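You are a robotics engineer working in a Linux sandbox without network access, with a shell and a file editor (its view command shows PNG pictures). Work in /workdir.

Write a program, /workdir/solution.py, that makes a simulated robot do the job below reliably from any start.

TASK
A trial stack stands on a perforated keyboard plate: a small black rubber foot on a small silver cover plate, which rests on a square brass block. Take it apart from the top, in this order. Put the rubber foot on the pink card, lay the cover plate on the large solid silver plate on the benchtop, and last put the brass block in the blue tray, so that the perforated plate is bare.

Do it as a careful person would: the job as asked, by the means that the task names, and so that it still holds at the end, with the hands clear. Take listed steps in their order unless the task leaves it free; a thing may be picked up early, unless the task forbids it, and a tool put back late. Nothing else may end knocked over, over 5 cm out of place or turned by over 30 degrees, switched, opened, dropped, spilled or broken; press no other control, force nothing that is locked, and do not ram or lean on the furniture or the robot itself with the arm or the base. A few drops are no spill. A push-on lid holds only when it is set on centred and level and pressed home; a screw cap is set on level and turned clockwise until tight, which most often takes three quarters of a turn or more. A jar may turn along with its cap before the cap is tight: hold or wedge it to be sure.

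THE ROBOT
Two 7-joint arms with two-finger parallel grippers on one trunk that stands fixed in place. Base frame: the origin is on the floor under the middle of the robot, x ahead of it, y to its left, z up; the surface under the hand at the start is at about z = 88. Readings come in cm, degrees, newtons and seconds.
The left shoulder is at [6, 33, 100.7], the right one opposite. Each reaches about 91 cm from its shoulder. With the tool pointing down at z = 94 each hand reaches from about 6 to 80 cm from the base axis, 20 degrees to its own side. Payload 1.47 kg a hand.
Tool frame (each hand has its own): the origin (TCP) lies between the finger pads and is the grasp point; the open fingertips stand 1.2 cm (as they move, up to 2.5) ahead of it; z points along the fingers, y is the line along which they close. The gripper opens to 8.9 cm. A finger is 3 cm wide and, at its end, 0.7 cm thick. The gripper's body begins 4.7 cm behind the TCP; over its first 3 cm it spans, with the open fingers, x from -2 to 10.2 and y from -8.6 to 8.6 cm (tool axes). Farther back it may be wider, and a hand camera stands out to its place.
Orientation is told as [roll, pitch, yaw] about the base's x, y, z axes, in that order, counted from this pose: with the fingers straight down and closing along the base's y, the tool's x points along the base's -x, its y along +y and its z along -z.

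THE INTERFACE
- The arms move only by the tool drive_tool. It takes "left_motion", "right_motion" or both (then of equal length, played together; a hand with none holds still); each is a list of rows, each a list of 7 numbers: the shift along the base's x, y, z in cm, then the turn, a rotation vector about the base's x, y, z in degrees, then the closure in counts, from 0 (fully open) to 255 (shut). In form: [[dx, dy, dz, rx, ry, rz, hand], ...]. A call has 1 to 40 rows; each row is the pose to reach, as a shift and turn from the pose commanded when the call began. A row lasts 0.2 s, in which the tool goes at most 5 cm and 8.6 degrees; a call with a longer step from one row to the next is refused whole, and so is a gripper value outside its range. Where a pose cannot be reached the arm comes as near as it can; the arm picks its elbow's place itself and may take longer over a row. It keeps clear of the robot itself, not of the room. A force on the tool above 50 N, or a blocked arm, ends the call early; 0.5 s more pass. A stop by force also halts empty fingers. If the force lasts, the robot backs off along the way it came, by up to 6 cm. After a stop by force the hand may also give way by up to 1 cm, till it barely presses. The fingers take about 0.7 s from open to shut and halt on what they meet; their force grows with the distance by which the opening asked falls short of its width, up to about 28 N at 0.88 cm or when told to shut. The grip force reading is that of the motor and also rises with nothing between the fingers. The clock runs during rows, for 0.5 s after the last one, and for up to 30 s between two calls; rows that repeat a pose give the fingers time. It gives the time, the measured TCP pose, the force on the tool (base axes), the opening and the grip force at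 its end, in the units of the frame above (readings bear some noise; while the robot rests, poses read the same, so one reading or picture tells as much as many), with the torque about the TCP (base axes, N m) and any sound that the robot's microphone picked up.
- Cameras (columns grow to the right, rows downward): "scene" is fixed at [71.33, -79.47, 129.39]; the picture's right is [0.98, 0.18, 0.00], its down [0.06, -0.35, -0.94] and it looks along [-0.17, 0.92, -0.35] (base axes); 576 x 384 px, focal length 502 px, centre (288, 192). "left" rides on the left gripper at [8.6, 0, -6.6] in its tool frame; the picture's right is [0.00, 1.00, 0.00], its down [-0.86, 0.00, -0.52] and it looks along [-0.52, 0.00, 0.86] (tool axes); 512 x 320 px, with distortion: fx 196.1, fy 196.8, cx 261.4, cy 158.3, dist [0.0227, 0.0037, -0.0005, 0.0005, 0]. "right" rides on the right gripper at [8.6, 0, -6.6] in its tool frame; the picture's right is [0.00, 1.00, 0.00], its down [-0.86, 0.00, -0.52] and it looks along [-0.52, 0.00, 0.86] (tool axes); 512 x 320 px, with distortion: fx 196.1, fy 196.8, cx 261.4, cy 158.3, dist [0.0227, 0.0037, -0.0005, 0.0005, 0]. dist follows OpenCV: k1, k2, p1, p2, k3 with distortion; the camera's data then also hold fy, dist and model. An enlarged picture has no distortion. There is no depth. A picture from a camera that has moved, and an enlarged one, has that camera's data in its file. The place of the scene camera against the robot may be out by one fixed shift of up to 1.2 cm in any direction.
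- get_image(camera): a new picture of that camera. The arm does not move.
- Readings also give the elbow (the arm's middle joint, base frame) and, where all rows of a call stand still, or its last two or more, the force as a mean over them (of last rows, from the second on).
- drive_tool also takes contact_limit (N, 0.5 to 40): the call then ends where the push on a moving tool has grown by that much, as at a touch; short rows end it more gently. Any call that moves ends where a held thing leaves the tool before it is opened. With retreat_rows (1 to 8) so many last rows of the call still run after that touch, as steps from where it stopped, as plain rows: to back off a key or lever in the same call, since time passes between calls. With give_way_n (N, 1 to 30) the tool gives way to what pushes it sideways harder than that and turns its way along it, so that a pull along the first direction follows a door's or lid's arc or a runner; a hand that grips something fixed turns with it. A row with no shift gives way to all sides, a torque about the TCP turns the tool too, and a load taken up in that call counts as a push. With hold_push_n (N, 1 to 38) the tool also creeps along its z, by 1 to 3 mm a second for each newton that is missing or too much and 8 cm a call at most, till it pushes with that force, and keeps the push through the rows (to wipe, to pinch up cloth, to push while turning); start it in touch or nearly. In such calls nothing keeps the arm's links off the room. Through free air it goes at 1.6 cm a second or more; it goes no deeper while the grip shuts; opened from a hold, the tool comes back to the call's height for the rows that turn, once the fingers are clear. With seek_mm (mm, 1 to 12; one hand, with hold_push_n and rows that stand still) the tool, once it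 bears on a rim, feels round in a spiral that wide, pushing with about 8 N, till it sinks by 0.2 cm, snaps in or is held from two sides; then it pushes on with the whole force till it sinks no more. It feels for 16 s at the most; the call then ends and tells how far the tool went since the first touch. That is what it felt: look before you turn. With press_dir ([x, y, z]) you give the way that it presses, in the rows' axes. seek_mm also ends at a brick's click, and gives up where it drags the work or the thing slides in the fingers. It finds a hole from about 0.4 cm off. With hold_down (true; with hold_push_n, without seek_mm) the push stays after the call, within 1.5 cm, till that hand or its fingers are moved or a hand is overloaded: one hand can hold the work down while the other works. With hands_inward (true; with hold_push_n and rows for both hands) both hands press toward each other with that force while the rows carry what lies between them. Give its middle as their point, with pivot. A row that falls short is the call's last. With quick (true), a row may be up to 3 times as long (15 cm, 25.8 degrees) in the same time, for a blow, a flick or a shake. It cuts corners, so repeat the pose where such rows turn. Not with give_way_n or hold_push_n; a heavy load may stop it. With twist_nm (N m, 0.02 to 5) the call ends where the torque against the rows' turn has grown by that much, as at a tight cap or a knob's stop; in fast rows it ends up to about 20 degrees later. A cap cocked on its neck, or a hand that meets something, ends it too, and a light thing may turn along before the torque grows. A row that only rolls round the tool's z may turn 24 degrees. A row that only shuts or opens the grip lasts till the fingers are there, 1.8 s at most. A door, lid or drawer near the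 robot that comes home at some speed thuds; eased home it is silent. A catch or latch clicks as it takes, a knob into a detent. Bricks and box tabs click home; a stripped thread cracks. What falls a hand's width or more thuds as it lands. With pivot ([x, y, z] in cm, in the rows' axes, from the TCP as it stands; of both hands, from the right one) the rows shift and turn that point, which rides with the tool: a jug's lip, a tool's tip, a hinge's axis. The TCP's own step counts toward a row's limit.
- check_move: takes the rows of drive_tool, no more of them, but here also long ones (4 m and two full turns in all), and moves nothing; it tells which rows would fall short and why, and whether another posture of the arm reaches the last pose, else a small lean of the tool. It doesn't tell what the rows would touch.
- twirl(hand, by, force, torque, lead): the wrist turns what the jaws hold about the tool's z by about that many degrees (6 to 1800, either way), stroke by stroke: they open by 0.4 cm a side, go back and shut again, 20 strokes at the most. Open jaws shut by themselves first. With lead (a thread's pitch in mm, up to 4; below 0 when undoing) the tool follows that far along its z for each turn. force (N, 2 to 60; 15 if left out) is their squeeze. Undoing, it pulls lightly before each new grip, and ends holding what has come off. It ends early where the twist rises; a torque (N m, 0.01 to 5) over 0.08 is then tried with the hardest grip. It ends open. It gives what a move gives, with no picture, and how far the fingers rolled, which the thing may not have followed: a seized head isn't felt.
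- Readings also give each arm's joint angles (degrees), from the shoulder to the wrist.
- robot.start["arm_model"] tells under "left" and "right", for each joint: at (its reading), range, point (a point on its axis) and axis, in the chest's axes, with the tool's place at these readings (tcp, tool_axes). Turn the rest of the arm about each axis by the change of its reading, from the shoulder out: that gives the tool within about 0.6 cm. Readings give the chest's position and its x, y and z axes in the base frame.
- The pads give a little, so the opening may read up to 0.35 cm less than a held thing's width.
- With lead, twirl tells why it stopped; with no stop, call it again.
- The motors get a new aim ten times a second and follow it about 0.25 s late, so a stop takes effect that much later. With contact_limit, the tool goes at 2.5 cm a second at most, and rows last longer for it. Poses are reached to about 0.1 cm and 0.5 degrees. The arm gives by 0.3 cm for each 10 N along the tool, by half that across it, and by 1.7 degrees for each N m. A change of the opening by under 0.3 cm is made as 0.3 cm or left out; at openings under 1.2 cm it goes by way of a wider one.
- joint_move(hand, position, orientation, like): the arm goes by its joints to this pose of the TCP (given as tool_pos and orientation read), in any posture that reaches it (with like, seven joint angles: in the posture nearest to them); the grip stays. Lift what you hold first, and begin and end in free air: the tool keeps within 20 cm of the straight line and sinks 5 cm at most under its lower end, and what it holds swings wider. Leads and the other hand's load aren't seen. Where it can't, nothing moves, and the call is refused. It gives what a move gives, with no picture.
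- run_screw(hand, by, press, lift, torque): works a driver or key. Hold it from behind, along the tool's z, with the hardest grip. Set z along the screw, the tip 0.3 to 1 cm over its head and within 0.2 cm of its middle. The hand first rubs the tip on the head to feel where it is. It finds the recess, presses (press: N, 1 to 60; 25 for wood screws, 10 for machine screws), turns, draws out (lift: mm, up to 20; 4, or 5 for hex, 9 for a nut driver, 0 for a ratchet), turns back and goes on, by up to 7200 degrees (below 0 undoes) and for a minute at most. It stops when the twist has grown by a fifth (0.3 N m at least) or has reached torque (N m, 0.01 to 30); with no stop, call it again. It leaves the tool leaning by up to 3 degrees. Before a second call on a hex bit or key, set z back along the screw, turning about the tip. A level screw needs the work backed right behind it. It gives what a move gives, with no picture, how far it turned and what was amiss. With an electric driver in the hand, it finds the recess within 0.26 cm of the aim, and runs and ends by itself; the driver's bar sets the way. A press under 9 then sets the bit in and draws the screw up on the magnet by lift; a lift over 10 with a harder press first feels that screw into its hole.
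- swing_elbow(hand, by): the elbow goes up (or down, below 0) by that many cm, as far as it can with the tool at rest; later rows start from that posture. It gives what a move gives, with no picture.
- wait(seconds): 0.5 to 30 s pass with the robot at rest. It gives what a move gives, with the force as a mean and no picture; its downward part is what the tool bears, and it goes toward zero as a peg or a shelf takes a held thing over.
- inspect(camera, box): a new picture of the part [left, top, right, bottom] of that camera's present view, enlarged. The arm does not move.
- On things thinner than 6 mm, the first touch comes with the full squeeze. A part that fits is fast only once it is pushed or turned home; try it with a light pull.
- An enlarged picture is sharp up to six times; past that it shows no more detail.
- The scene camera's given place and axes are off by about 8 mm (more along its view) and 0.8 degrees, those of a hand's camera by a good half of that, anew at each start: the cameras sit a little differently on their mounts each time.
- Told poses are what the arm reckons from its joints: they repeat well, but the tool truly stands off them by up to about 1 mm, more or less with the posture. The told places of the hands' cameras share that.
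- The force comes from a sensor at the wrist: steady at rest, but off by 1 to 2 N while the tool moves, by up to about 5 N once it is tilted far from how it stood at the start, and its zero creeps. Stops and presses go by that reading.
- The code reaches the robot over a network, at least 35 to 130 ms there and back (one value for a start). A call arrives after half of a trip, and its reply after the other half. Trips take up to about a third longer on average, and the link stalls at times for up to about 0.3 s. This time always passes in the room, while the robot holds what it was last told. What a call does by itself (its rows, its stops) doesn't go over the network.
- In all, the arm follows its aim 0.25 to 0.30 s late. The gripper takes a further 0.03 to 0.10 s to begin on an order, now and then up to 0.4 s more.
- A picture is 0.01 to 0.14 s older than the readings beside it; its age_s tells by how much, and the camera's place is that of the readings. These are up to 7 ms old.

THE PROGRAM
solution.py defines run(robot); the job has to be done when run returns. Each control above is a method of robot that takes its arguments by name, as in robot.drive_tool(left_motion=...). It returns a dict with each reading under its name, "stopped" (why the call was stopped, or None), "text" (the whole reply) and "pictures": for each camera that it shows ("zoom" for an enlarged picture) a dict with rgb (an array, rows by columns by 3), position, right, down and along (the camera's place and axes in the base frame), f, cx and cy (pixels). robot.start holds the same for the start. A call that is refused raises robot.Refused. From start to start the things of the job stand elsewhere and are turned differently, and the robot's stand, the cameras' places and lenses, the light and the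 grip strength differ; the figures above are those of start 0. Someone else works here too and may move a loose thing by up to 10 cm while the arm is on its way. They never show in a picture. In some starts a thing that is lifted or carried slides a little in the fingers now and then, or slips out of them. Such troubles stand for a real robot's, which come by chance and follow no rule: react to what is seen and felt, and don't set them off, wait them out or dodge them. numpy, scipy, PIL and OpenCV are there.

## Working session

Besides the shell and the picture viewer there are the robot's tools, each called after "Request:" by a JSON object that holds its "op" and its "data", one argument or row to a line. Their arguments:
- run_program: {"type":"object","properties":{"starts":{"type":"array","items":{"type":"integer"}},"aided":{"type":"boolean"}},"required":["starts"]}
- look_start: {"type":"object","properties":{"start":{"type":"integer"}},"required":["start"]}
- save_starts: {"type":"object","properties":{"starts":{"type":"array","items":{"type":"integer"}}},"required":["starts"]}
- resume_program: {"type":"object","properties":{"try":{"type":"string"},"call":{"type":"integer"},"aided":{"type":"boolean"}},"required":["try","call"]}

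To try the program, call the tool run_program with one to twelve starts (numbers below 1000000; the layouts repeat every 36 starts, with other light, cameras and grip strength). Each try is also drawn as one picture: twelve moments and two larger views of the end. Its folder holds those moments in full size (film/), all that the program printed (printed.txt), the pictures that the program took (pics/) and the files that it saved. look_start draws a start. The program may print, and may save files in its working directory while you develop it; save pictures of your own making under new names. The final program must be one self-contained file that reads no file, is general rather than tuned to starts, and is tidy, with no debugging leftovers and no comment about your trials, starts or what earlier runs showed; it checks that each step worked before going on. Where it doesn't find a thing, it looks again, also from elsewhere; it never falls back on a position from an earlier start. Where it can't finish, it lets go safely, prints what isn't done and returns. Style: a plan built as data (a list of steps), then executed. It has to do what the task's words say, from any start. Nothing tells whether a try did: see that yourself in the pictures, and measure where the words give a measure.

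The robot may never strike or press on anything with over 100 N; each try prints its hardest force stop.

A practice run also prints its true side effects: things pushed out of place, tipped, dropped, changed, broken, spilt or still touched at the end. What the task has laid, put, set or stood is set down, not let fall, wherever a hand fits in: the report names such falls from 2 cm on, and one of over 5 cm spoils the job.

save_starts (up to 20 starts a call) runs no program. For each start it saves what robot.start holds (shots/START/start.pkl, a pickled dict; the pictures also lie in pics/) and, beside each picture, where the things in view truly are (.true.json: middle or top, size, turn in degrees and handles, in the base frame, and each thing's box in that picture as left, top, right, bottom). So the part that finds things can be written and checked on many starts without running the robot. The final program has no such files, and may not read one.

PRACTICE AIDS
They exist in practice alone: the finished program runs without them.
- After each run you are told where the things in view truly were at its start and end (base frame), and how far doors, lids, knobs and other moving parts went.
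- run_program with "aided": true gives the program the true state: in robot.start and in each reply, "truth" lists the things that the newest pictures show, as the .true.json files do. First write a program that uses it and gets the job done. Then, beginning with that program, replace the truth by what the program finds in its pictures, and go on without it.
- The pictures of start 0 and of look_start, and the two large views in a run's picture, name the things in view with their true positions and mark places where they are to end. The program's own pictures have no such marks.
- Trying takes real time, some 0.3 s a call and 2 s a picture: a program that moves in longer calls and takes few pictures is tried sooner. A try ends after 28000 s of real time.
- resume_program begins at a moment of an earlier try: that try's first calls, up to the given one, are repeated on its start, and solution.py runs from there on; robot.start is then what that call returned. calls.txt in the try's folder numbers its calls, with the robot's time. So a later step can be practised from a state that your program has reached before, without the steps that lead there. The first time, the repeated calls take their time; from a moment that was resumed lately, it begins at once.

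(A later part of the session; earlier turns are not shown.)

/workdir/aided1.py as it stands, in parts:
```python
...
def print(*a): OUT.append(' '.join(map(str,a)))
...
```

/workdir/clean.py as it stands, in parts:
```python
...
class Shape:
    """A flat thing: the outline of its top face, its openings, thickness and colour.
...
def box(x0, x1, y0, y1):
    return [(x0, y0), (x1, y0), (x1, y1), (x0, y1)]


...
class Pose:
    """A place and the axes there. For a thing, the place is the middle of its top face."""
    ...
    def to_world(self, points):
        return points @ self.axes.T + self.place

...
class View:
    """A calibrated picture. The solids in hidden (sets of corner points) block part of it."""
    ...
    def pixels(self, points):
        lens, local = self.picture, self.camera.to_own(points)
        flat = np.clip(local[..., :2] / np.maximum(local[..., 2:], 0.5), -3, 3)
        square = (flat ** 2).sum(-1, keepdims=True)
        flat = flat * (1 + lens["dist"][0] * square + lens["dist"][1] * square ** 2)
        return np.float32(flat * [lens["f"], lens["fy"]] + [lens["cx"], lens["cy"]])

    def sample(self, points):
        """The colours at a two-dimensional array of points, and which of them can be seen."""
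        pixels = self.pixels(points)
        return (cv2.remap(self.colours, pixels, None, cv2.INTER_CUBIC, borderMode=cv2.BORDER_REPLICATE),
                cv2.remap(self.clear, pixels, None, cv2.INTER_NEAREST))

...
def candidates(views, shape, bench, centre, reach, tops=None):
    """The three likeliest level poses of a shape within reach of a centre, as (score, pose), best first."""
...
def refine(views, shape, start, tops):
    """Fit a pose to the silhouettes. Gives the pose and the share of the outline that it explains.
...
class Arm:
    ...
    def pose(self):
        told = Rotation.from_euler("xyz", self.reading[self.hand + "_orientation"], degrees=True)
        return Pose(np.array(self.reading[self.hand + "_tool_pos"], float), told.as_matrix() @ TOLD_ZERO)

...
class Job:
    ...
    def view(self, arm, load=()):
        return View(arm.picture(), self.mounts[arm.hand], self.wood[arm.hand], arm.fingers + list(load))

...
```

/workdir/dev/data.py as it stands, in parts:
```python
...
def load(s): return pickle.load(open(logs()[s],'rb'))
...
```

Request:
{"op": "run_program", "data": {
  "starts": [11,14,15,36,38,40,41,43,44,45,48,49]
}}

```text
start 11: the program ran to its end; ended at 189 s after 110 calls; force stops 0; side effects: none; picture: runs/026_start11/film.png
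truly, at the start (base frame, cm): rubber foot middle [61.5, 9.4, 90.4], turned -90.0 degrees; index card middle [43.5, 13.0, 88.0], turned -90.0 degrees; arrow key cover plate middle [61.5, 9.3, 89.9], turned -90.0 degrees; short base plate middle [70.7, -8.6, 88.1], turned -91.0 degrees; brass case foot middle [61.5, 9.2, 89.0], turned -90.0 degrees; finished parts tray top [31.1, -3.2, 88.3], turned -5.0 degrees; finished parts tray middle [31.1, -3.2, 89.0], turned -5.0 degrees; red test key middle [55.0, -33.6, 91.5], slid to -0.0 (shut 0.0, open 0.4); yellow test key middle [55.0, -36.0, 91.5], slid to -0.0 (shut 0.0, open 0.4); green test key middle [55.0, -38.4, 91.5], slid to -0.0 (shut 0.0, open 0.4); blue test key middle [55.0, -40.8, 91.5], slid to -0.0 (shut 0.0, open 0.4); key tester middle [58.0, -38.0, 89.4], turned -90.0 degrees; key tester switch middle [59.8, -42.4, 90.8], turned to 9.0 degrees (shut 9.0, open -9.0)
truly, at the end (base frame, cm): rubber foot middle [43.6, 12.8, 88.4], turned -88.0 degrees; index card middle [43.5, 13.0, 88.0], turned -90.0 degrees; arrow key cover plate middle [70.7, -8.4, 88.4], turned -91.0 degrees; short base plate middle [70.7, -8.6, 88.1], turned -91.0 degrees; brass case foot middle [30.8, -3.4, 89.1], turned -90.0 degrees; finished parts tray top [31.2, -3.2, 88.3], turned -5.0 degrees; blue test key middle [55.0, -40.8, 91.5], slid to -0.0 (shut 0.0, open 0.4); green test key middle [55.0, -38.4, 91.5], slid to -0.0 (shut 0.0, open 0.4); yellow test key middle [55.0, -36.0, 91.5], slid to -0.0 (shut 0.0, open 0.4); switch tray middle [56.5, -55.0, 88.9], turned -88.0 degrees; red test key middle [55.0, -33.6, 91.5], slid to -0.0 (shut 0.0, open 0.4); key tester switch middle [59.8, -42.4, 90.8], turned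 to 9.0 degrees (shut 9.0, open -9.0); key tester middle [58.0, -38.0, 89.4], turned -90.0 degrees; keycap display block middle [53.0, -71.0, 89.3], turned -90.0 degrees; five-light frame plate middle [66.4, 44.0, 88.2], turned -91.0 degrees; keycap tray middle [68.5, -56.0, 88.9], turned -93.0 degrees
truly, parts that move: red test key slides from 0 (shut) to 4 (open) mm: -0 at the start, -0 to -0 on the way, -0 at the end; yellow test key slides from 0 (shut) to 4 (open) mm: -0 at the start, -0 to -0 on the way, -0 at the end; green test key slides from 0 (shut) to 4 (open) mm: -0 at the start, -0 to -0 on the way, -0 at the end; blue test key slides from 0 (shut) to 4 (open) mm: -0 at the start, -0 to -0 on the way, -0 at the end; key tester switch turns from 9 (shut) to -9 (open) degrees: 9 at the start, 9 to 9 on the way, 9 at the end; soldering heat dial turns from 0 (shut) to 180 (open) degrees: -0 at the start, -0 to -0 on the way, -0 at the end
Done: rubber foot to the pink card.
Done: cover plate to the solid plate.
Done: brass block to the blue tray.
grasps 3 short 0 lost 0 slid 0 turns 0 blocked 0 elbow 113.32 none 1

start 14: the program ran to its end; ended at 188 s after 110 calls; force stops 0; side effects: none; picture: runs/026_start14/film.png
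truly, at the start (base frame, cm): rubber foot middle [61.5, 4.4, 90.4], turned -90.0 degrees; index card middle [43.5, 8.0, 88.0], turned -90.0 degrees; arrow key cover plate middle [61.5, 4.3, 89.9], turned -90.0 degrees; short base plate middle [70.7, -13.5, 88.1], turned -91.0 degrees; brass case foot middle [61.5, 4.3, 89.0], turned -90.0 degrees; finished parts tray top [43.1, -27.0, 88.3], turned 147.0 degrees; finished parts tray middle [43.1, -27.0, 89.0], turned 147.0 degrees; red test key middle [55.0, -38.6, 91.5], slid to -0.0 (shut 0.0, open 0.4); yellow test key middle [55.0, -41.0, 91.5], slid to -0.0 (shut 0.0, open 0.4); green test key middle [55.0, -43.4, 91.5], slid to -0.0 (shut 0.0, open 0.4); divider strip middle [65.0, 19.3, 88.1], turned -91.0 degrees; number-pad switch plate middle [70.0, 4.4, 88.1], turned -89.0 degrees; blue test key middle [55.0, -45.8, 91.5], slid to -0.0 (shut 0.0, open 0.4); key tester middle [58.0, -43.0, 89.4], turned -90.0 degrees
truly, at the end (base frame, cm): rubber foot middle [43.4, 7.7, 88.4], turned -94.0 degrees; index card middle [43.5, 8.0, 88.0], turned -90.0 degrees; arrow key cover plate middle [70.8, -13.5, 88.4], turned -90.0 degrees; short base plate middle [70.7, -13.5, 88.1], turned -91.0 degrees; brass case foot middle [43.1, -27.2, 89.1], turned -90.0 degrees; finished parts tray top [43.1, -27.0, 88.3], turned 147.0 degrees; blue test key middle [55.0, -45.8, 91.5], slid to -0.0 (shut 0.0, open 0.4); green test key middle [55.0, -43.4, 91.5], slid to -0.0 (shut 0.0, open 0.4); yellow test key middle [55.0, -41.0, 91.5], slid to -0.0 (shut 0.0, open 0.4); red test key middle [55.0, -38.6, 91.5], slid to -0.0 (shut 0.0, open 0.4); red-stem key switch middle [54.7, -56.5, 89.2], turned -66.0 degrees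; brown-stem key switch middle [54.7, -59.7, 89.2], turned -96.0 degrees; key tester switch middle [59.8, -47.4, 90.8], turned to 9.0 degrees (shut 9.0, open -9.0); key tester middle [58.0, -43.0, 89.4], turned -90.0 degrees; blue-stem key switch middle [54.6, -64.0, 89.2], turned -71.0 degrees; switch tray middle [56.5, -60.0, 88.9], turned -88.0 degrees
truly, parts that move: red test key slides from 0 (shut) to 4 (open) mm: -0 at the start, -0 to -0 on the way, -0 at the end; yellow test key slides from 0 (shut) to 4 (open) mm: -0 at the start, -0 to -0 on the way, -0 at the end; green test key slides from 0 (shut) to 4 (open) mm: -0 at the start, -0 to -0 on the way, -0 at the end; blue test key slides from 0 (shut) to 4 (open) mm: -0 at the start, -0 to -0 on the way, -0 at the end; key tester switch turns from 9 (shut) to -9 (open) degrees: 9 at the start, 9 to 9 on the way, 9 at the end
Done: rubber foot to the pink card.
Done: cover plate to the solid plate.
Done: brass block to the blue tray.
grasps 3 short 0 lost 0 slid 0 turns 0 blocked 0 elbow 112.79 none 1

start 15: the program ran to its end; ended at 234 s after 135 calls; force stops 0; side effects: none; picture: runs/026_start15/film.png
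truly, at the start (base frame, cm): rubber foot middle [61.5, 4.4, 90.4], turned -90.0 degrees; index card middle [43.5, 8.0, 88.0], turned -90.0 degrees; arrow key cover plate middle [61.5, 4.3, 89.9], turned -90.0 degrees; short base plate middle [70.7, -13.6, 88.1], turned -91.0 degrees; brass case foot middle [61.5, 4.2, 89.0], turned -90.0 degrees; finished parts tray top [30.5, 1.0, 88.3], turned 39.0 degrees; finished parts tray middle [30.5, 1.0, 89.0], turned 39.0 degrees; red test key middle [55.0, -38.6, 91.5], slid to -0.0 (shut 0.0, open 0.4); yellow test key middle [55.0, -41.0, 91.5], slid to -0.0 (shut 0.0, open 0.4); green test key middle [55.0, -43.4, 91.5], slid to -0.0 (shut 0.0, open 0.4); divider strip middle [65.0, 19.3, 88.1], turned -91.0 degrees; blue test key middle [55.0, -45.8, 91.5], slid to -0.0 (shut 0.0, open 0.4); key tester middle [58.0, -43.0, 89.4], turned -90.0 degrees; number-pad switch plate middle [70.0, 4.4, 88.1], turned -89.0 degrees
truly, at the end (base frame, cm): rubber foot middle [43.6, 7.6, 88.4], turned -85.0 degrees; index card middle [43.5, 8.0, 88.0], turned -90.0 degrees; arrow key cover plate middle [70.5, -13.8, 88.4], turned -24.0 degrees; short base plate middle [70.7, -13.6, 88.1], turned -91.0 degrees; brass case foot middle [30.4, 0.9, 89.1], turned -87.0 degrees; finished parts tray top [30.5, 1.0, 88.3], turned 39.0 degrees; blue test key middle [55.0, -45.8, 91.5], slid to -0.0 (shut 0.0, open 0.4); green test key middle [55.0, -43.4, 91.5], slid to -0.0 (shut 0.0, open 0.4); yellow test key middle [55.0, -41.0, 91.5], slid to -0.0 (shut 0.0, open 0.4); red test key middle [55.0, -38.6, 91.5], slid to -0.0 (shut 0.0, open 0.4); red-stem key switch middle [54.7, -56.5, 89.2], turned -66.0 degrees; brown-stem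 key switch middle [54.7, -59.8, 89.2], turned -96.0 degrees; key tester switch middle [59.8, -47.4, 90.8], turned to 9.0 degrees (shut 9.0, open -9.0); key tester middle [58.0, -43.0, 89.4], turned -90.0 degrees; blue-stem key switch middle [54.6, -64.0, 89.2], turned -71.0 degrees; switch tray middle [56.5, -60.0, 88.9], turned -88.0 degrees
truly, parts that move: red test key slides from 0 (shut) to 4 (open) mm: -0 at the start, -0 to -0 on the way, -0 at the end; yellow test key slides from 0 (shut) to 4 (open) mm: -0 at the start, -0 to -0 on the way, -0 at the end; green test key slides from 0 (shut) to 4 (open) mm: -0 at the start, -0 to -0 on the way, -0 at the end; blue test key slides from 0 (shut) to 4 (open) mm: -0 at the start, -0 to -0 on the way, -0 at the end; key tester switch turns from 9 (shut) to -9 (open) degrees: 9 at the start, 9 to 9 on the way, 9 at the end; soldering heat dial turns from 0 (shut) to 180 (open) degrees: -0 at the start, -0 to -0 on the way, -0 at the end
Done: rubber foot to the pink card.
Done: cover plate to the solid plate.
Done: brass block to the blue tray.
grasps 5 short 0 lost 2 slid 0 turns 0 blocked 0 elbow 113.21 none 2

start 36: the program ran to its end; ended at 177 s after 109 calls; force stops 0; side effects: none; picture: runs/026_start36/film.png
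truly, at the start (base frame, cm): rubber foot middle [71.5, 9.4, 90.4], turned -90.0 degrees; index card middle [53.5, 13.0, 88.0], turned -90.0 degrees; arrow key cover plate middle [71.5, 9.3, 89.9], turned -90.0 degrees; short base plate middle [80.7, -8.6, 88.1], turned -91.0 degrees; brass case foot middle [71.5, 9.2, 89.0], turned -90.0 degrees; finished parts tray top [47.7, -11.4, 88.3], turned -143.0 degrees; finished parts tray middle [47.7, -11.4, 89.0], turned -143.0 degrees; red test key middle [65.0, -33.6, 91.5], slid to -0.0 (shut 0.0, open 0.4); yellow test key middle [65.0, -36.0, 91.5], slid to -0.0 (shut 0.0, open 0.4); green test key middle [65.0, -38.4, 91.5], slid to -0.0 (shut 0.0, open 0.4); blue test key middle [65.0, -40.8, 91.5], slid to -0.0 (shut 0.0, open 0.4)
truly, at the end (base frame, cm): rubber foot middle [53.6, 12.9, 88.4], turned -92.0 degrees; index card middle [53.5, 13.0, 88.0], turned -90.0 degrees; arrow key cover plate middle [79.2, -7.9, 88.4], turned -20.0 degrees; short base plate middle [80.7, -8.6, 88.1], turned -91.0 degrees; brass case foot middle [47.7, -11.7, 89.1], turned -91.0 degrees; finished parts tray top [47.7, -11.4, 88.3], turned -143.0 degrees; blue test key middle [65.0, -40.8, 91.5], slid to -0.0 (shut 0.0, open 0.4); red-stem key switch middle [64.7, -51.5, 89.2], turned -66.0 degrees; brown-stem key switch middle [64.7, -54.8, 89.2], turned -96.0 degrees; green test key middle [65.0, -38.4, 91.5], slid to -0.0 (shut 0.0, open 0.4); blue-stem key switch middle [64.6, -59.0, 89.2], turned -71.0 degrees; yellow test key middle [65.0, -36.0, 91.5], slid to -0.0 (shut 0.0, open 0.4); keycap middle [63.0, -67.8, 91.1], turned -90.0 degrees; switch tray middle [66.5, -55.0, 88.9], turned -88.0 degrees; red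 test key middle [65.0, -33.6, 91.5], slid to -0.0 (shut 0.0, open 0.4); keycap middle [63.0, -71.0, 91.1], turned -90.0 degrees
truly, parts that move: red test key slides from 0 (shut) to 4 (open) mm: -0 at the start, -0 to -0 on the way, -0 at the end; yellow test key slides from 0 (shut) to 4 (open) mm: -0 at the start, -0 to -0 on the way, -0 at the end; green test key slides from 0 (shut) to 4 (open) mm: -0 at the start, -0 to -0 on the way, -0 at the end; blue test key slides from 0 (shut) to 4 (open) mm: -0 at the start, -0 to -0 on the way, -0 at the end; key tester switch turns from 9 (shut) to -9 (open) degrees: 9 at the start, 9 to 9 on the way, 9 at the end
Done: rubber foot to the pink card.
Done: cover plate to the solid plate.
Done: brass block to the blue tray.
grasps 3 short 0 lost 0 slid 0 turns 0 blocked 0 elbow 109.0 none 1

start 38: the program ran to its end; ended at 179 s after 107 calls; force stops 0; side effects: none; picture: runs/026_start38/film.png
truly, at the start (base frame, cm): rubber foot middle [76.5, 14.4, 90.4], turned -90.0 degrees; index card middle [58.5, 18.0, 88.0], turned -90.0 degrees; arrow key cover plate middle [76.5, 14.3, 89.9], turned -90.0 degrees; short base plate middle [85.7, -3.6, 88.1], turned -91.0 degrees; brass case foot middle [76.5, 14.2, 89.0], turned -90.0 degrees; finished parts tray top [49.8, -3.5, 88.3], turned -18.0 degrees; finished parts tray middle [49.8, -3.5, 89.0], turned -18.0 degrees
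truly, at the end (base frame, cm): rubber foot middle [58.4, 17.9, 88.4], turned -88.0 degrees; index card middle [58.5, 18.0, 88.0], turned -90.0 degrees; arrow key cover plate middle [82.6, -1.4, 88.4], turned -11.0 degrees; short base plate middle [85.7, -3.6, 88.1], turned -91.0 degrees; brass case foot middle [49.6, -3.6, 89.1], turned -92.0 degrees; finished parts tray top [49.8, -3.5, 88.3], turned -18.0 degrees; brown-stem key switch middle [69.7, -49.8, 89.2], turned -96.0 degrees; blue-stem key switch middle [69.6, -54.0, 89.2], turned -71.0 degrees; red-stem key switch middle [69.7, -46.5, 89.2], turned -66.0 degrees; blue test key middle [70.0, -35.8, 91.5], slid to -0.0 (shut 0.0, open 0.4)
truly, parts that move: blue test key slides from 0 (shut) to 4 (open) mm: -0 at the start, -0 to -0 on the way, -0 at the end; green test key slides from 0 (shut) to 4 (open) mm: -0 at the start, -0 to -0 on the way, -0 at the end; yellow test key slides from 0 (shut) to 4 (open) mm: -0 at the start, -0 to -0 on the way, -0 at the end; red test key slides from 0 (shut) to 4 (open) mm: -0 at the start, -0 to -0 on the way, -0 at the end; key tester switch turns from 9 (shut) to -9 (open) degrees: 9 at the start, 9 to 9 on the way, 9 at the end
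Done: rubber foot to the pink card.
Done: cover plate to the solid plate.
Done: brass block to the blue tray.
grasps 3 short 0 lost 0 slid 0 turns 0 blocked 0 elbow 108.08 none 0

start 40: the program ran to its end; ended at 233 s after 137 calls; force stops 0; side effects: none; picture: runs/026_start40/film.png
truly, at the start (base frame, cm): rubber foot middle [71.5, 4.4, 90.4], turned -90.0 degrees; index card middle [53.5, 8.0, 88.0], turned -90.0 degrees; arrow key cover plate middle [71.5, 4.3, 89.9], turned -90.0 degrees; short base plate middle [80.7, -13.6, 88.1], turned -91.0 degrees; brass case foot middle [71.5, 4.2, 89.0], turned -90.0 degrees; finished parts tray top [56.8, -6.0, 88.3], turned 163.0 degrees; finished parts tray middle [56.8, -6.0, 89.0], turned 163.0 degrees; red test key middle [65.0, -38.6, 91.5], slid to -0.0 (shut 0.0, open 0.4); yellow test key middle [65.0, -41.0, 91.5], slid to -0.0 (shut 0.0, open 0.4)
truly, at the end (base frame, cm): rubber foot middle [53.5, 7.8, 88.4], turned -90.0 degrees; index card middle [53.5, 8.0, 88.0], turned -90.0 degrees; arrow key cover plate middle [80.7, -13.6, 88.4], turned -152.0 degrees; short base plate middle [80.7, -13.6, 88.1], turned -91.0 degrees; brass case foot middle [56.5, -5.9, 89.1], turned -89.0 degrees; finished parts tray top [56.8, -6.0, 88.3], turned 163.0 degrees; blue test key middle [65.0, -45.8, 91.5], slid to -0.0 (shut 0.0, open 0.4); green test key middle [65.0, -43.4, 91.5], slid to -0.0 (shut 0.0, open 0.4); yellow test key middle [65.0, -41.0, 91.5], slid to -0.0 (shut 0.0, open 0.4); red test key middle [65.0, -38.6, 91.5], slid to -0.0 (shut 0.0, open 0.4); red-stem key switch middle [64.7, -56.5, 89.2], turned -66.0 degrees; brown-stem key switch middle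 [64.7, -59.8, 89.2], turned -96.0 degrees; blue-stem key switch middle [64.6, -64.0, 89.2], turned -71.0 degrees; switch tray middle [66.5, -60.0, 88.9], turned -88.0 degrees; key tester middle [68.0, -43.0, 89.4], turned -90.0 degrees; key tester switch middle [69.8, -47.4, 90.8], turned to 9.0 degrees (shut 9.0, open -9.0)
truly, parts that move: red test key slides from 0 (shut) to 4 (open) mm: -0 at the start, -0 to -0 on the way, -0 at the end; yellow test key slides from 0 (shut) to 4 (open) mm: -0 at the start, -0 to -0 on the way, -0 at the end; blue test key slides from 0 (shut) to 4 (open) mm: -0 at the start, -0 to -0 on the way, -0 at the end; green test key slides from 0 (shut) to 4 (open) mm: -0 at the start, -0 to -0 on the way, -0 at the end; key tester switch turns from 9 (shut) to -9 (open) degrees: 9 at the start, 9 to 9 on the way, 9 at the end
Done: rubber foot to the pink card.
Done: cover plate to the solid plate.
Done: brass block to the blue tray.
grasps 5 short 0 lost 2 slid 1 turns 0 blocked 0 elbow 113.0 none 0

start 41: the program ran to its end; ended at 190 s after 110 calls; force stops 0; side effects: none; picture: runs/026_start41/film.png
truly, at the start (base frame, cm): rubber foot middle [71.5, -0.6, 90.4], turned -90.0 degrees; index card middle [53.5, 3.0, 88.0], turned -90.0 degrees; arrow key cover plate middle [71.5, -0.7, 89.9], turned -90.0 degrees; short base plate middle [80.7, -18.6, 88.1], turned -91.0 degrees; brass case foot middle [71.5, -0.8, 89.0], turned -90.0 degrees; finished parts tray top [51.0, -36.6, 88.3], turned -14.0 degrees; finished parts tray middle [51.0, -36.6, 89.0], turned -14.0 degrees
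truly, at the end (base frame, cm): rubber foot middle [53.5, 2.9, 88.4], turned -87.0 degrees; index card middle [53.5, 3.0, 88.0], turned -90.0 degrees; arrow key cover plate middle [80.8, -18.6, 88.4], turned -151.0 degrees; short base plate middle [80.7, -18.6, 88.1], turned -91.0 degrees; brass case foot middle [50.9, -36.8, 89.1], turned -90.0 degrees; finished parts tray top [51.0, -36.6, 88.3], turned -14.0 degrees; finished parts tray middle [51.0, -36.6, 89.0], turned -14.0 degrees; blue test key middle [65.0, -50.8, 91.5], slid to -0.0 (shut 0.0, open 0.4); green test key middle [65.0, -48.4, 91.5], slid to -0.0 (shut 0.0, open 0.4); yellow test key middle [65.0, -46.0, 91.5], slid to -0.0 (shut 0.0, open 0.4); red test key middle [65.0, -43.6, 91.5], slid to -0.0 (shut 0.0, open 0.4); red-stem key switch middle [64.7, -61.5, 89.2], turned -66.0 degrees; key tester middle [68.0, -48.0, 89.4], turned -90.0 degrees; brown-stem key switch middle [64.7, -64.8, 89.2], turned -96.0 degrees; key tester switch middle [69.8, -52.4, 90.8], turned to 9.0 degrees (shut 9.0, open -9.0); blue-stem key switch middle [64.6, -69.0, 89.2], turned -71.0 degrees
truly, parts that move: yellow test key slides from 0 (shut) to 4 (open) mm: -0 at the start, -0 to -0 on the way, -0 at the end; red test key slides from 0 (shut) to 4 (open) mm: -0 at the start, -0 to -0 on the way, -0 at the end; green test key slides from 0 (shut) to 4 (open) mm: -0 at the start, -0 to -0 on the way, -0 at the end; blue test key slides from 0 (shut) to 4 (open) mm: -0 at the start, -0 to -0 on the way, -0 at the end; key tester switch turns from 9 (shut) to -9 (open) degrees: 9 at the start, 9 to 9 on the way, 9 at the end
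Done: rubber foot to the pink card.
Done: cover plate to the solid plate.
Done: brass block to the blue tray.
grasps 3 short 0 lost 0 slid 0 turns 0 blocked 0 elbow 113.09 none 0

start 43: the program ran to its end; ended at 208 s after 120 calls; force stops 0; side effects: none; picture: runs/026_start43/film.png
truly, at the start (base frame, cm): rubber foot middle [66.5, 4.4, 90.4], turned -90.0 degrees; index card middle [48.5, 8.0, 88.0], turned -90.0 degrees; arrow key cover plate middle [66.5, 4.3, 89.9], turned -90.0 degrees; short base plate middle [75.7, -13.6, 88.1], turned -91.0 degrees; brass case foot middle [66.5, 4.2, 89.0], turned -90.0 degrees; finished parts tray top [43.2, -8.7, 88.3], turned 165.0 degrees; finished parts tray middle [43.2, -8.7, 89.0], turned 165.0 degrees; divider strip middle [70.0, 19.3, 88.1], turned -91.0 degrees; green test key middle [60.0, -43.4, 91.5], slid to -0.0 (shut 0.0, open 0.4); number-pad switch plate middle [75.0, 4.4, 88.1], turned -89.0 degrees
truly, at the end (base frame, cm): rubber foot middle [48.6, 8.0, 88.4], turned -88.0 degrees; index card middle [48.5, 8.0, 88.0], turned -90.0 degrees; arrow key cover plate middle [75.5, -13.4, 88.4], turned -151.0 degrees; short base plate middle [75.7, -13.6, 88.1], turned -91.0 degrees; brass case foot middle [43.4, -8.6, 89.1], turned -90.0 degrees; finished parts tray top [43.2, -8.7, 88.3], turned 165.0 degrees; key tester middle [63.0, -43.0, 89.4], turned -90.0 degrees; five-light frame plate middle [71.4, 39.0, 88.2], turned -91.0 degrees
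truly, parts that move: green test key slides from 0 (shut) to 4 (open) mm: -0 at the start, -0 to -0 on the way, -0 at the end; blue test key slides from 0 (shut) to 4 (open) mm: -0 at the start, -0 to -0 on the way, -0 at the end; key tester switch turns from 9 (shut) to -9 (open) degrees: 9 at the start, 9 to 9 on the way, 9 at the end; yellow test key slides from 0 (shut) to 4 (open) mm: -0 at the start, -0 to -0 on the way, -0 at the end; red test key slides from 0 (shut) to 4 (open) mm: -0 at the start, -0 to -0 on the way, -0 at the end
Done: rubber foot to the pink card.
Done: cover plate to the solid plate.
Done: brass block to the blue tray.
grasps 4 short 0 lost 2 slid 0 turns 0 blocked 0 elbow 113.2 none 2

start 44: the program ran to its end; ended at 221 s after 135 calls; force stops 0; side effects: none; picture: runs/026_start44/film.png
truly, at the start (base frame, cm): rubber foot middle [71.5, 4.4, 90.4], turned -90.0 degrees; index card middle [53.5, 8.0, 88.0], turned -90.0 degrees; arrow key cover plate middle [71.5, 4.3, 89.9], turned -90.0 degrees; short base plate middle [80.7, -13.6, 88.1], turned -91.0 degrees; brass case foot middle [71.5, 4.2, 89.0], turned -90.0 degrees; finished parts tray top [41.2, -32.5, 88.3], turned -173.0 degrees; finished parts tray middle [41.2, -32.5, 89.0], turned -173.0 degrees
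truly, at the end (base frame, cm): rubber foot middle [53.5, 7.9, 88.4], turned -90.0 degrees; index card middle [53.5, 8.0, 88.0], turned -90.0 degrees; arrow key cover plate middle [80.7, -13.5, 88.4], turned -152.0 degrees; short base plate middle [80.7, -13.6, 88.1], turned -91.0 degrees; brass case foot middle [41.1, -32.5, 89.1], turned -89.0 degrees; finished parts tray top [41.2, -32.5, 88.3], turned -173.0 degrees; finished parts tray middle [41.2, -32.5, 89.0], turned -173.0 degrees; blue test key middle [65.0, -45.8, 91.5], slid to -0.0 (shut 0.0, open 0.4); green test key middle [65.0, -43.4, 91.5], slid to -0.0 (shut 0.0, open 0.4); yellow test key middle [65.0, -41.0, 91.5], slid to -0.0 (shut 0.0, open 0.4); red test key middle [65.0, -38.6, 91.5], slid to -0.0 (shut 0.0, open 0.4); red-stem key switch middle [64.7, -56.5, 89.2], turned -66.0 degrees; brown-stem key switch middle [64.7, -59.8, 89.2], turned -96.0 degrees; blue-stem key switch middle [64.6, -64.0, 89.2], turned -71.0 degrees; switch tray middle [66.5, -60.0, 88.9], turned -88.0 degrees; key tester middle [68.0, -43.0, 89.4], turned -90.0 degrees
truly, parts that move: blue test key slides from 0 (shut) to 4 (open) mm: -0 at the start, -0 to -0 on the way, -0 at the end; green test key slides from 0 (shut) to 4 (open) mm: -0 at the start, -0 to -0 on the way, -0 at the end; yellow test key slides from 0 (shut) to 4 (open) mm: -0 at the start, -0 to -0 on the way, -0 at the end; red test key slides from 0 (shut) to 4 (open) mm: -0 at the start, -0 to -0 on the way, -0 at the end; key tester switch turns from 9 (shut) to -9 (open) degrees: 9 at the start, 9 to 9 on the way, 9 at the end
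Done: rubber foot to the pink card.
Done: cover plate to the solid plate.
Done: brass block to the blue tray.
grasps 5 short 0 lost 2 slid 0 turns 0 blocked 0 elbow 103.9 none 2

start 45: the program ran to its end; ended at 183 s after 109 calls; force stops 0; side effects: none; picture: runs/026_start45/film.png
truly, at the start (base frame, cm): rubber foot middle [61.5, 4.4, 90.4], turned -90.0 degrees; index card middle [43.5, 8.0, 88.0], turned -90.0 degrees; arrow key cover plate middle [61.5, 4.3, 89.9], turned -90.0 degrees; short base plate middle [70.7, -13.6, 88.1], turned -91.0 degrees; brass case foot middle [61.5, 4.2, 89.0], turned -90.0 degrees; finished parts tray top [39.2, -23.5, 88.3], turned -35.0 degrees; finished parts tray middle [39.2, -23.5, 89.0], turned -35.0 degrees; red test key middle [55.0, -38.6, 91.5], slid to -0.0 (shut 0.0, open 0.4); yellow test key middle [55.0, -41.0, 91.5], slid to -0.0 (shut 0.0, open 0.4); green test key middle [55.0, -43.4, 91.5], slid to -0.0 (shut 0.0, open 0.4); blue test key middle [55.0, -45.8, 91.5], slid to -0.0 (shut 0.0, open 0.4); key tester middle [58.0, -43.0, 89.4], turned -90.0 degrees; divider strip middle [65.0, 19.3, 88.1], turned -91.0 degrees; key tester switch middle [59.8, -47.4, 90.8], turned to 9.0 degrees (shut 9.0, open -9.0)
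truly, at the end (base frame, cm): rubber foot middle [43.6, 8.0, 88.4], turned -90.0 degrees; index card middle [43.5, 8.0, 88.0], turned -90.0 degrees; arrow key cover plate middle [70.7, -13.9, 88.4], turned -91.0 degrees; short base plate middle [70.7, -13.6, 88.1], turned -91.0 degrees; brass case foot middle [39.1, -23.5, 89.1], turned -90.0 degrees; finished parts tray top [39.2, -23.5, 88.3], turned -35.0 degrees; blue test key middle [55.0, -45.8, 91.5], slid to -0.0 (shut 0.0, open 0.4); green test key middle [55.0, -43.4, 91.5], slid to -0.0 (shut 0.0, open 0.4); yellow test key middle [55.0, -41.0, 91.5], slid to -0.0 (shut 0.0, open 0.4); red test key middle [55.0, -38.6, 91.5], slid to -0.0 (shut 0.0, open 0.4); red-stem key switch middle [54.7, -56.5, 89.2], turned -66.0 degrees; brown-stem key switch middle [54.7, -59.8, 89.2], turned -96.0 degrees; key tester switch middle [59.8, -47.4, 90.8], turned to 9.0 degrees (shut 9.0, open -9.0); key tester middle [58.0, -43.0, 89.4], turned -90.0 degrees; switch tray middle [56.5, -60.0, 88.9], turned -88.0 degrees; red-stem key switch middle [58.4, -56.2, 89.2], turned -91.0 degrees
truly, parts that move: red test key slides from 0 (shut) to 4 (open) mm: -0 at the start, -0 to -0 on the way, -0 at the end; yellow test key slides from 0 (shut) to 4 (open) mm: -0 at the start, -0 to -0 on the way, -0 at the end; green test key slides from 0 (shut) to 4 (open) mm: -0 at the start, -0 to -0 on the way, -0 at the end; blue test key slides from 0 (shut) to 4 (open) mm: -0 at the start, -0 to -0 on the way, -0 at the end; key tester switch turns from 9 (shut) to -9 (open) degrees: 9 at the start, 9 to 9 on the way, 9 at the end
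Done: rubber foot to the pink card.
Done: cover plate to the solid plate.
Done: brass block to the blue tray.
grasps 3 short 0 lost 0 slid 0 turns 0 blocked 0 elbow 110.11 none 1

start 48: the program ran to its end; ended at 189 s after 111 calls; force stops 0; side effects: none; picture: runs/026_start48/film.png
truly, at the start (base frame, cm): rubber foot middle [61.5, 14.4, 90.4], turned -90.0 degrees; index card middle [43.5, 18.0, 88.0], turned -90.0 degrees; arrow key cover plate middle [61.5, 14.3, 89.9], turned -90.0 degrees; short base plate middle [70.7, -3.6, 88.1], turned -91.0 degrees; brass case foot middle [61.5, 14.2, 89.0], turned -90.0 degrees; finished parts tray top [42.7, -23.6, 88.3], turned 82.0 degrees; finished parts tray middle [42.7, -23.6, 89.0], turned 82.0 degrees; red test key middle [55.0, -28.6, 91.5], slid to -0.0 (shut 0.0, open 0.4); yellow test key middle [55.0, -31.0, 91.5], slid to -0.0 (shut 0.0, open 0.4); aluminium offcut middle [50.2, 71.5, 88.1], turned -26.0 degrees; green test key middle [55.0, -33.4, 91.5], slid to -0.0 (shut 0.0, open 0.4); blue test key middle [55.0, -35.8, 91.5], slid to -0.0 (shut 0.0, open 0.4); key tester middle [58.0, -33.0, 89.4], turned -90.0 degrees; key tester switch middle [59.8, -37.4, 90.8], turned to 9.0 degrees (shut 9.0, open -9.0); aluminium offcut middle [51.9, 88.8, 88.1], turned -64.0 degrees; five-light frame plate middle [66.4, 49.0, 88.2], turned -91.0 degrees
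truly, at the end (base frame, cm): rubber foot middle [43.6, 17.9, 88.4], turned -90.0 degrees; index card middle [43.5, 18.0, 88.0], turned -90.0 degrees; arrow key cover plate middle [69.7, -3.6, 88.4], turned -31.0 degrees; short base plate middle [70.7, -3.6, 88.1], turned -91.0 degrees; brass case foot middle [42.4, -23.7, 89.1], turned -91.0 degrees; finished parts tray top [42.7, -23.6, 88.3], turned 82.0 degrees; brown-stem key switch middle [54.7, -49.8, 89.2], turned -96.0 degrees; red-stem key switch middle [54.7, -46.5, 89.2], turned -66.0 degrees; blue test key middle [55.0, -35.8, 91.5], slid to -0.0 (shut 0.0, open 0.4); switch tray middle [56.5, -50.0, 88.9], turned -88.0 degrees; green test key middle [55.0, -33.4, 91.5], slid to -0.0 (shut 0.0, open 0.4); yellow test key middle [55.0, -31.0, 91.5], slid to -0.0 (shut 0.0, open 0.4); key tester switch middle [59.8, -37.4, 90.8], turned to 9.0 degrees (shut 9.0, open -9.0); red test key middle [55.0, -28.6, 91.5], slid to -0.0 (shut 0.0, open 0.4); finished parts tray middle [42.7, -23.6, 89.0], turned 82.0 degrees; key tester middle [58.0, -33.0, 89.4], turned -90.0 degrees
truly, parts that move: red test key slides from 0 (shut) to 4 (open) mm: -0 at the start, -0 to -0 on the way, -0 at the end; yellow test key slides from 0 (shut) to 4 (open) mm: -0 at the start, -0 to -0 on the way, -0 at the end; green test key slides from 0 (shut) to 4 (open) mm: -0 at the start, -0 to -0 on the way, -0 at the end; blue test key slides from 0 (shut) to 4 (open) mm: -0 at the start, -0 to -0 on the way, -0 at the end; key tester switch turns from 9 (shut) to -9 (open) degrees: 9 at the start, 9 to 9 on the way, 9 at the end
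Done: rubber foot to the pink card.
Done: cover plate to the solid plate.
Done: brass block to the blue tray.
grasps 3 short 0 lost 0 slid 0 turns 0 blocked 0 elbow 109.29 none 0

start 49: the program ran to its end; ended at 177 s after 110 calls; force stops 0; side effects: none; picture: runs/026_start49/film.png
truly, at the start (base frame, cm): rubber foot middle [61.5, 14.4, 90.4], turned -90.0 degrees; index card middle [43.5, 18.0, 88.0], turned -90.0 degrees; arrow key cover plate middle [61.5, 14.3, 89.9], turned -90.0 degrees; short base plate middle [70.7, -3.6, 88.1], turned -91.0 degrees; brass case foot middle [61.5, 14.2, 89.0], turned -90.0 degrees; finished parts tray top [30.5, 13.1, 88.3], turned -146.0 degrees; finished parts tray middle [30.5, 13.1, 89.0], turned -146.0 degrees; divider strip middle [65.0, 29.3, 88.1], turned -91.0 degrees; red test key middle [55.0, -28.6, 91.5], slid to -0.0 (shut 0.0, open 0.4); number-pad switch plate middle [70.0, 14.4, 88.1], turned -89.0 degrees; yellow test key middle [55.0, -31.0, 91.5], slid to -0.0 (shut 0.0, open 0.4); green test key middle [55.0, -33.4, 91.5], slid to -0.0 (shut 0.0, open 0.4); blue test key middle [55.0, -35.8, 91.5], slid to -0.0 (shut 0.0, open 0.4); five-light frame plate middle [66.4, 49.0, 88.2], turned -91.0 degrees; key tester middle [58.0, -33.0, 89.4], turned -90.0 degrees
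truly, at the end (base frame, cm): rubber foot middle [43.6, 17.8, 88.4], turned -85.0 degrees; index card middle [43.5, 18.0, 88.0], turned -90.0 degrees; arrow key cover plate middle [64.1, -3.4, 88.4], turned -95.0 degrees; short base plate middle [70.7, -3.6, 88.1], turned -91.0 degrees; brass case foot middle [30.4, 13.1, 89.1], turned -91.0 degrees; finished parts tray top [30.5, 13.1, 88.3], turned -146.0 degrees; red-stem key switch middle [54.7, -46.5, 89.2], turned -66.0 degrees; blue test key middle [55.0, -35.8, 91.5], slid to -0.0 (shut 0.0, open 0.4); switch tray middle [56.5, -50.0, 88.9], turned -88.0 degrees; green test key middle [55.0, -33.4, 91.5], slid to -0.0 (shut 0.0, open 0.4); yellow test key middle [55.0, -31.0, 91.5], slid to -0.0 (shut 0.0, open 0.4); key tester switch middle [59.8, -37.4, 90.8], turned to 9.0 degrees (shut 9.0, open -9.0); red test key middle [55.0, -28.6, 91.5], slid to -0.0 (shut 0.0, open 0.4); key tester middle [58.0, -33.0, 89.4], turned -90.0 degrees; five-light frame plate middle [66.4, 49.0, 88.2], turned -91.0 degrees
truly, parts that move: red test key slides from 0 (shut) to 4 (open) mm: -0 at the start, -0 to -0 on the way, -0 at the end; yellow test key slides from 0 (shut) to 4 (open) mm: -0 at the start, -0 to -0 on the way, -0 at the end; green test key slides from 0 (shut) to 4 (open) mm: -0 at the start, -0 to -0 on the way, -0 at the end; blue test key slides from 0 (shut) to 4 (open) mm: -0 at the start, -0 to -0 on the way, -0 at the end; key tester switch turns from 9 (shut) to -9 (open) degrees: 9 at the start, 9 to 9 on the way, 9 at the end
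Done: rubber foot to the pink card.
Done: cover plate to the solid plate.
Done: brass block to the blue tray.
grasps 3 short 0 lost 0 slid 1 turns 0 blocked 0 elbow 111.99 none 0
```

```bash
cd /workdir && sed -n '/GRASP cover/,/PLACED. cover plate True/p' runs/026_start49/log.txt | cut -c1-190; echo; grep -n -B4 -A4 "ELBOW" runs/026_start44/log.txt | cut -c1-220
```

```text
 GRASP cover plate ('left', 7.36, 8.88, array([ 0.  , -0.57,  0.91]), array([-89.9,  11.6,   0.9])) 0.1
    l 100.5 15 [61.98, 13.55, 94.82] [-89.8  11.5   0.7] F [-0.1, -0.4, -0.1] gap 8.89 0.1  E 119.39 j [-38, 48, 76, 91, -39, 71, -49] 
  FIND cover plate 1 [61.91 14.2  89.92] yaw 0.1 tilt 1.0 [0.49, 0.11, 0.09] [0.96, 0.8, 0.69]
    l 101.8 1 [61.85, 13.51, 93.37] [-90.2  11.5   1.2] F [0.3, 0.0, -0.1] gap 8.89 0.1  E 119.21 j [-39, 48, 75, 94, -40, 68, -48] 
    l 105.4 14 [61.97, 13.55, 90.25] [-90.1  11.7   0.7] F [0.2, 0.1, -0.2] gap 8.89 0.1 T E 118.3 j [-38, 50, 73, 95, -41, 65, -48] 
    l 106.5 2 [61.92, 13.62, 90.71] [-89.6  11.6   0.7] F [0.1, -0.1, -0.1] gap 8.89 0.0  E 118.5 j [-38, 50, 73, 95, -41, 65, -48] 
    l 107.7 1 [61.93, 13.62, 90.73] [-89.6  11.7   0.7] F [0.2, -0.1, -0.1] gap 7.36 27.3  E 118.5 j [-38, 50, 73, 95, -41, 65, -48] 
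    l 109.4 4 [61.96, 13.62, 92.97] [-89.6  11.7   0.7] F [0.2, 0.0, -0.3] gap 7.36 27.7  E 118.89 j [-39, 49, 75, 93, -40, 68, -48] 
    l 111.4 5 [64.44, 8.5, 92.95] [-72.   12.    0.7] F [0.5, 0.0, -0.3] gap 7.36 27.8  E 118.71 j [-27, 48, 68, 86, -40, 65, -28] 
    l 113.4 5 [66.85, 3.38, 92.8] [-54.2  11.9   0. ] F [0.2, 0.2, -0.4] gap 7.36 28.5  E 117.41 j [-13, 50, 59, 75, -41, 66, -9] 
 SLID [66.5   3.83 91.99] yaw 35.5 tilt 0.3 -> [66.41  3.78 91.17] yaw 35.2 tilt 10.9
    l 115.1 2 [66.87, 3.38, 94.08] [-54.2  11.9   0. ] F [0.0, 0.0, -0.5] gap 7.36 28.1  E 117.71 j [-12, 50, 59, 74, -40, 67, -10] 
    l 117.1 5 [65.0, -1.56, 93.27] [-79.3   4.9   0.5] F [0.0, 0.1, -0.4] gap 7.36 28.1  E 114.62 j [2, 56, 58, 58, -43, 81, -32] 
    l 118.7 3 [63.88, -4.35, 92.8] [-94.1   1.    0.5] F [-0.1, 0.3, -0.4] gap 7.36 27.3  E 112.72 j [11, 60, 56, 47, -45, 88, -46] 
  FIND solid plate 1 [70.54 -3.69 88.31] yaw -0.2 tilt 0.0 [0.3, 0.25, 0.23] [0.86, 0.69, 0.6]
    l 122.7 17 [63.94, -4.37, 90.17] [-94.1   1.    0.4] F [0.0, 0.4, 0.2] gap 7.36 27.7 T E 111.99 j [9, 62, 58, 51, -48, 85, -44] stopped in row 15 (left hand): the force on the tool chang
    l 123.9 1 [63.94, -4.37, 90.17] [-94.1   1.    0.4] F [0.0, 0.3, 0.1] gap 8.63 0.0  E 111.99 j [9, 62, 58, 51, -48, 85, -44] 
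    l 125.7 5 [63.92, -4.36, 94.19] [-94.1   1.    0.4] F [0.2, 0.3, -0.2] gap 8.68 0.2  E 112.49 j [12, 61, 57, 43, -46, 91, -47] 
    l 129.4 15 [54.64, -6.8, 101.3] [-19.6  33.    0.3] F [-0.3, 0.0, -0.1] gap 8.68 0.0  E 127.59 j [-11, 19, 59, 107, -47, 40, 53] 
    l 130.8 3 [58.74, 4.89, 101.28] [-19.2  33.1   0.1] F [-0.1, 0.3, 0.0] gap 8.63 0.1  E 129.31 j [-38, 10, 69, 118, -30, 29, 31] 
  FIND cover plate 2 [63.96 -3.61 88.54] yaw -4.5 tilt 1.3 [0.35, 0.25, 0.24] [0.83, 0.45, 0.52]
  FIND solid plate 2 [70.59 -3.72 88.31] yaw -0.1 tilt 0.0 [0.71, 0.6, 0.58] [0.98, 0.76, 0.72]
 PLACED? cover plate True

110-    r 197.5 1 [41.23, -32.63, 90.88] [ 0.6 -0.2  0.4] F [-0.3, 0.9, 0.1] gap 5.28 0.1  E 124.99 j [67, -39, -61, 143, -38, 64, 31] 
111-    r 199.3 5 [41.16, -32.59, 94.88] [ 0.6 -0.1  0.5] F [-0.2, 0.8, -0.3] gap 5.28 0.1  E 124.7 j [65, -41, -55, 139, -34, 71, 30] 
112-    r 201.5 7 [34.01, -27.19, 98.96] [ 0.2 33.2 -0.2] F [0.0, 0.9, -0.1] gap 8.88 0.0  E 112.49 j [47, -76, -24, 170, -48, 62, 50] 
113-    r 203.0 3 [34.01, -38.25, 98.85] [ 0.2 33.2  0.2] F [0.1, 0.9, -0.5] gap 8.88 0.0  E 103.9 j [34, -92, -40, 169, -55, 71, 28] 
114:   ELBOW [-16.48, -52.3, 103.9] -> [-20.61, -33.31, 114.0] 1.6999999999999886 [-2.1, -73.3, -14.5, 173.0, -10.5, 47.2, -6.0] None t: 204.7|left_tool_pos: [34.01, 50.01, 113.93]|left_orientation: [0.2, 9.9, -154.8]|le
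115-  FIND brass block 2 [ 41.17 -32.58  89.86] yaw 0.5 tilt 0.0 [0.92, 0.35, 0.32] [1.0, 0.43, 0.42]
116-  FIND blue tray 2 [ 41.2  -32.56  90.05] yaw 7.0 tilt 0.0 [0.83, 0.51, 0.46] [0.86, 0.68, 0.62]
117- PLACED? brass block True
118-    r 207.7 10 [49.4, 0.11, 97.58] [24.4 32.8 -0.2] F [-0.1, 0.7, -0.5] gap 8.88 0.0  E 130.19 j [-2, -4, 40, 132, -16, 20, 28] 
```

```bash
cd /workdir && python3 - <<'E'
import pickle, numpy as np, cv2, sys
sys.path.insert(0, '.')
import clean as C
tiles = []
def crop(pic, args, p, r=45):
    v = C.View(pic, *args); u = v.pixels(np.array(p)); x, y = np.int32(u)
    im = cv2.copyMakeBorder(pic['rgb'], 100, 100, 100, 100, cv2.BORDER_CONSTANT)[y+100-r:y+100+r, x+100-r:x+100+r]
    return cv2.resize(im, (300, 300), interpolation=cv2.INTER_CUBIC)
for run, p, idx in (('025_start23', [34.1, -8.9, 89.1], -1), ('026_start44', [41.1, -32.5, 89.1], -1), ('025_start5', [54.4, -29.3, 90], 1), ('025_start2', [55.6, .3, 90.7], 1)):
    L = [e for e in pickle.load(open(f'runs/{run}/log.pkl', 'rb')) if e['shape'] == 'brass block' and len(e['views']) == 2]
    print(run, [(e['pose'] and e['pose'][0].round(1)) for e in L])
    e = L[idx]
    tiles.append(np.vstack([crop(*v, p) for v in e['views']]))
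cv2.imwrite('v/blocks.png', np.hstack(tiles)[..., ::-1])
E
```

```text
025_start23 [array([61.7, -0.8, 89.7]), array([34.2, -8.8, 90.2]), array([34.2, -8.9, 90.1])]
026_start44 [array([71.6,  4.2, 89.8]), array([ 58.8, -11.3,  89.4]), array([ 58.7, -11.2,  89.6]), array([ 41.2, -32.6,  89.9])]
025_start5 [array([71.7, -0.8, 90.2]), None, None, None, None, None, None, None]
025_start2 [array([76.6, 14.2, 90. ]), array([55.6,  0.3, 91.7]), array([49.8, -3.7, 90.1])]
```

View /workdir/v/blocks.png

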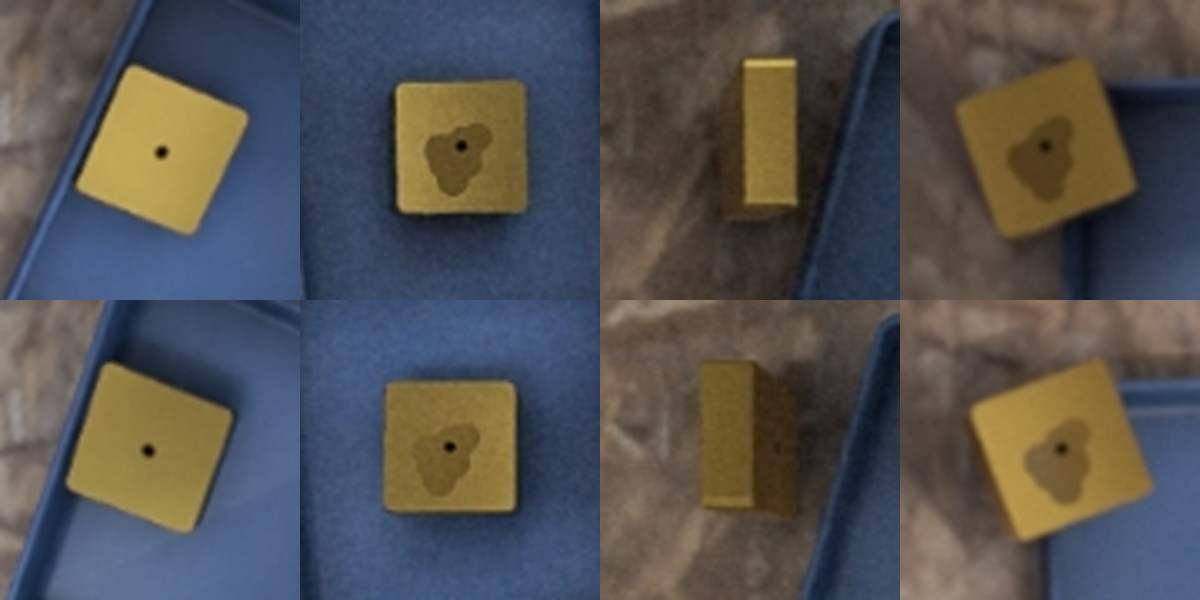

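```bash
cd /workdir && cat > dev/stain.py <<'E'
import pickle, numpy as np, cv2, sys, glob
sys.path.insert(0, '.')
import clean as C
from multiprocessing import Pool
EDGE = C.Shape("brass block", C.box(-2, 2, -0.7, 0.7), 4.0, C.BRASS, symmetry=180, tops=(4.0, 4.4), certainty=1.3)
def tarnish(view, pose):
    line = np.linspace(-1.6, 1.6, 21)
    colours, seen = view.sample(pose.to_world(np.dstack(np.meshgrid(line, line, [0]))))
    b = colours[..., 2]
    r = np.hypot(*np.meshgrid(line, line))
    return np.median(b[r > 1.5]) - np.median(b[(r > .35) & (r < .8)]), seen.mean()
def work(f):
    out = []
    for e in pickle.load(open(f, 'rb')):
        if e['shape'] != 'brass block' or len(e['views']) != 2: continue
        V = [C.View(p, *a) for p, a in e['views']]
        q = [(round(float(s), 2), round(float(C.refine(V, EDGE, p, EDGE.tops)[1]), 2)) for s, p in C.candidates(V, EDGE, e['bench'], e['centre'], 14)]
        t = e['pose'] and [round(float(tarnish(v, C.Pose(*e['pose']))[0]), 2) for v in V]
        out.append((f.split('/')[1], t, round(max(a + b for a, b in q), 2), q[0]))
    return out
if __name__ == '__main__':
    R = sum(Pool(8).map(work, sorted(glob.glob('runs/01[6-9]*/log.pkl') + glob.glob('runs/02*/log.pkl'))), [])
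    print(len(R))
    T = sorted([r for r in R if r[1]], key=lambda r: max(r[1]))
    print(*T[:10], sep='\n'); print(T[len(T)//2])
    print(*sorted(R, key=lambda r: -r[2])[:14], sep='\n')
E
nproc; time python3 dev/stain.py
```

```text
2
123
('025_start23', [-0.0, 0.04], 0.92, (0.47, 0.43))
('025_start23', [-0.03, 0.15], 1.06, (0.55, 0.48))
('017_start20', [0.22, 0.13], 0.95, (0.48, 0.47))
('026_start44', [0.22, 0.17], 0.99, (0.49, 0.43))
('024_start25', [0.23, 0.18], 0.99, (0.49, 0.4))
('016_start12', [0.26, 0.11], 0.96, (0.48, 0.48))
('017_start16', [0.26, 0.26], 1.06, (0.51, 0.55))
('024_start33', [0.26, 0.12], 1.05, (0.48, 0.45))
('024_start34', [0.18, 0.26], 1.02, (0.5, 0.52))
('025_start0', [0.26, 0.09], 1.08, (0.47, 0.6))
('026_start41', [0.22, 0.32], 0.9, (0.48, 0.42))
('025_start5', None, 1.71, (0.81, 0.9))
('025_start5', None, 1.68, (0.83, 0.85))
('025_start5', None, 1.65, (0.8, 0.85))
('025_start5', None, 1.65, (0.8, 0.85))
('025_start5', None, 1.59, (0.81, 0.78))
('025_start5', None, 1.44, (0.81, 0.63))
('025_start7', [0.28, 0.21], 1.22, (0.59, 0.63))
('025_start2', [0.34, 0.27], 1.17, (0.57, 0.6))
('025_start22', [0.24, 0.32], 1.14, (0.57, 0.52))
('016_start5', [0.26, 0.31], 1.11, (0.49, 0.62))
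('025_start5', None, 1.11, (0.33, 0.77))
('017_start19', [0.32, 0.24], 1.1, (0.5, 0.6))
('025_start0', [0.26, 0.09], 1.08, (0.47, 0.6))
('025_start4', [0.2, 0.29], 1.08, (0.5, 0.58))
real	0m5.235s
user	0m8.070s
sys	0m1.474s
```

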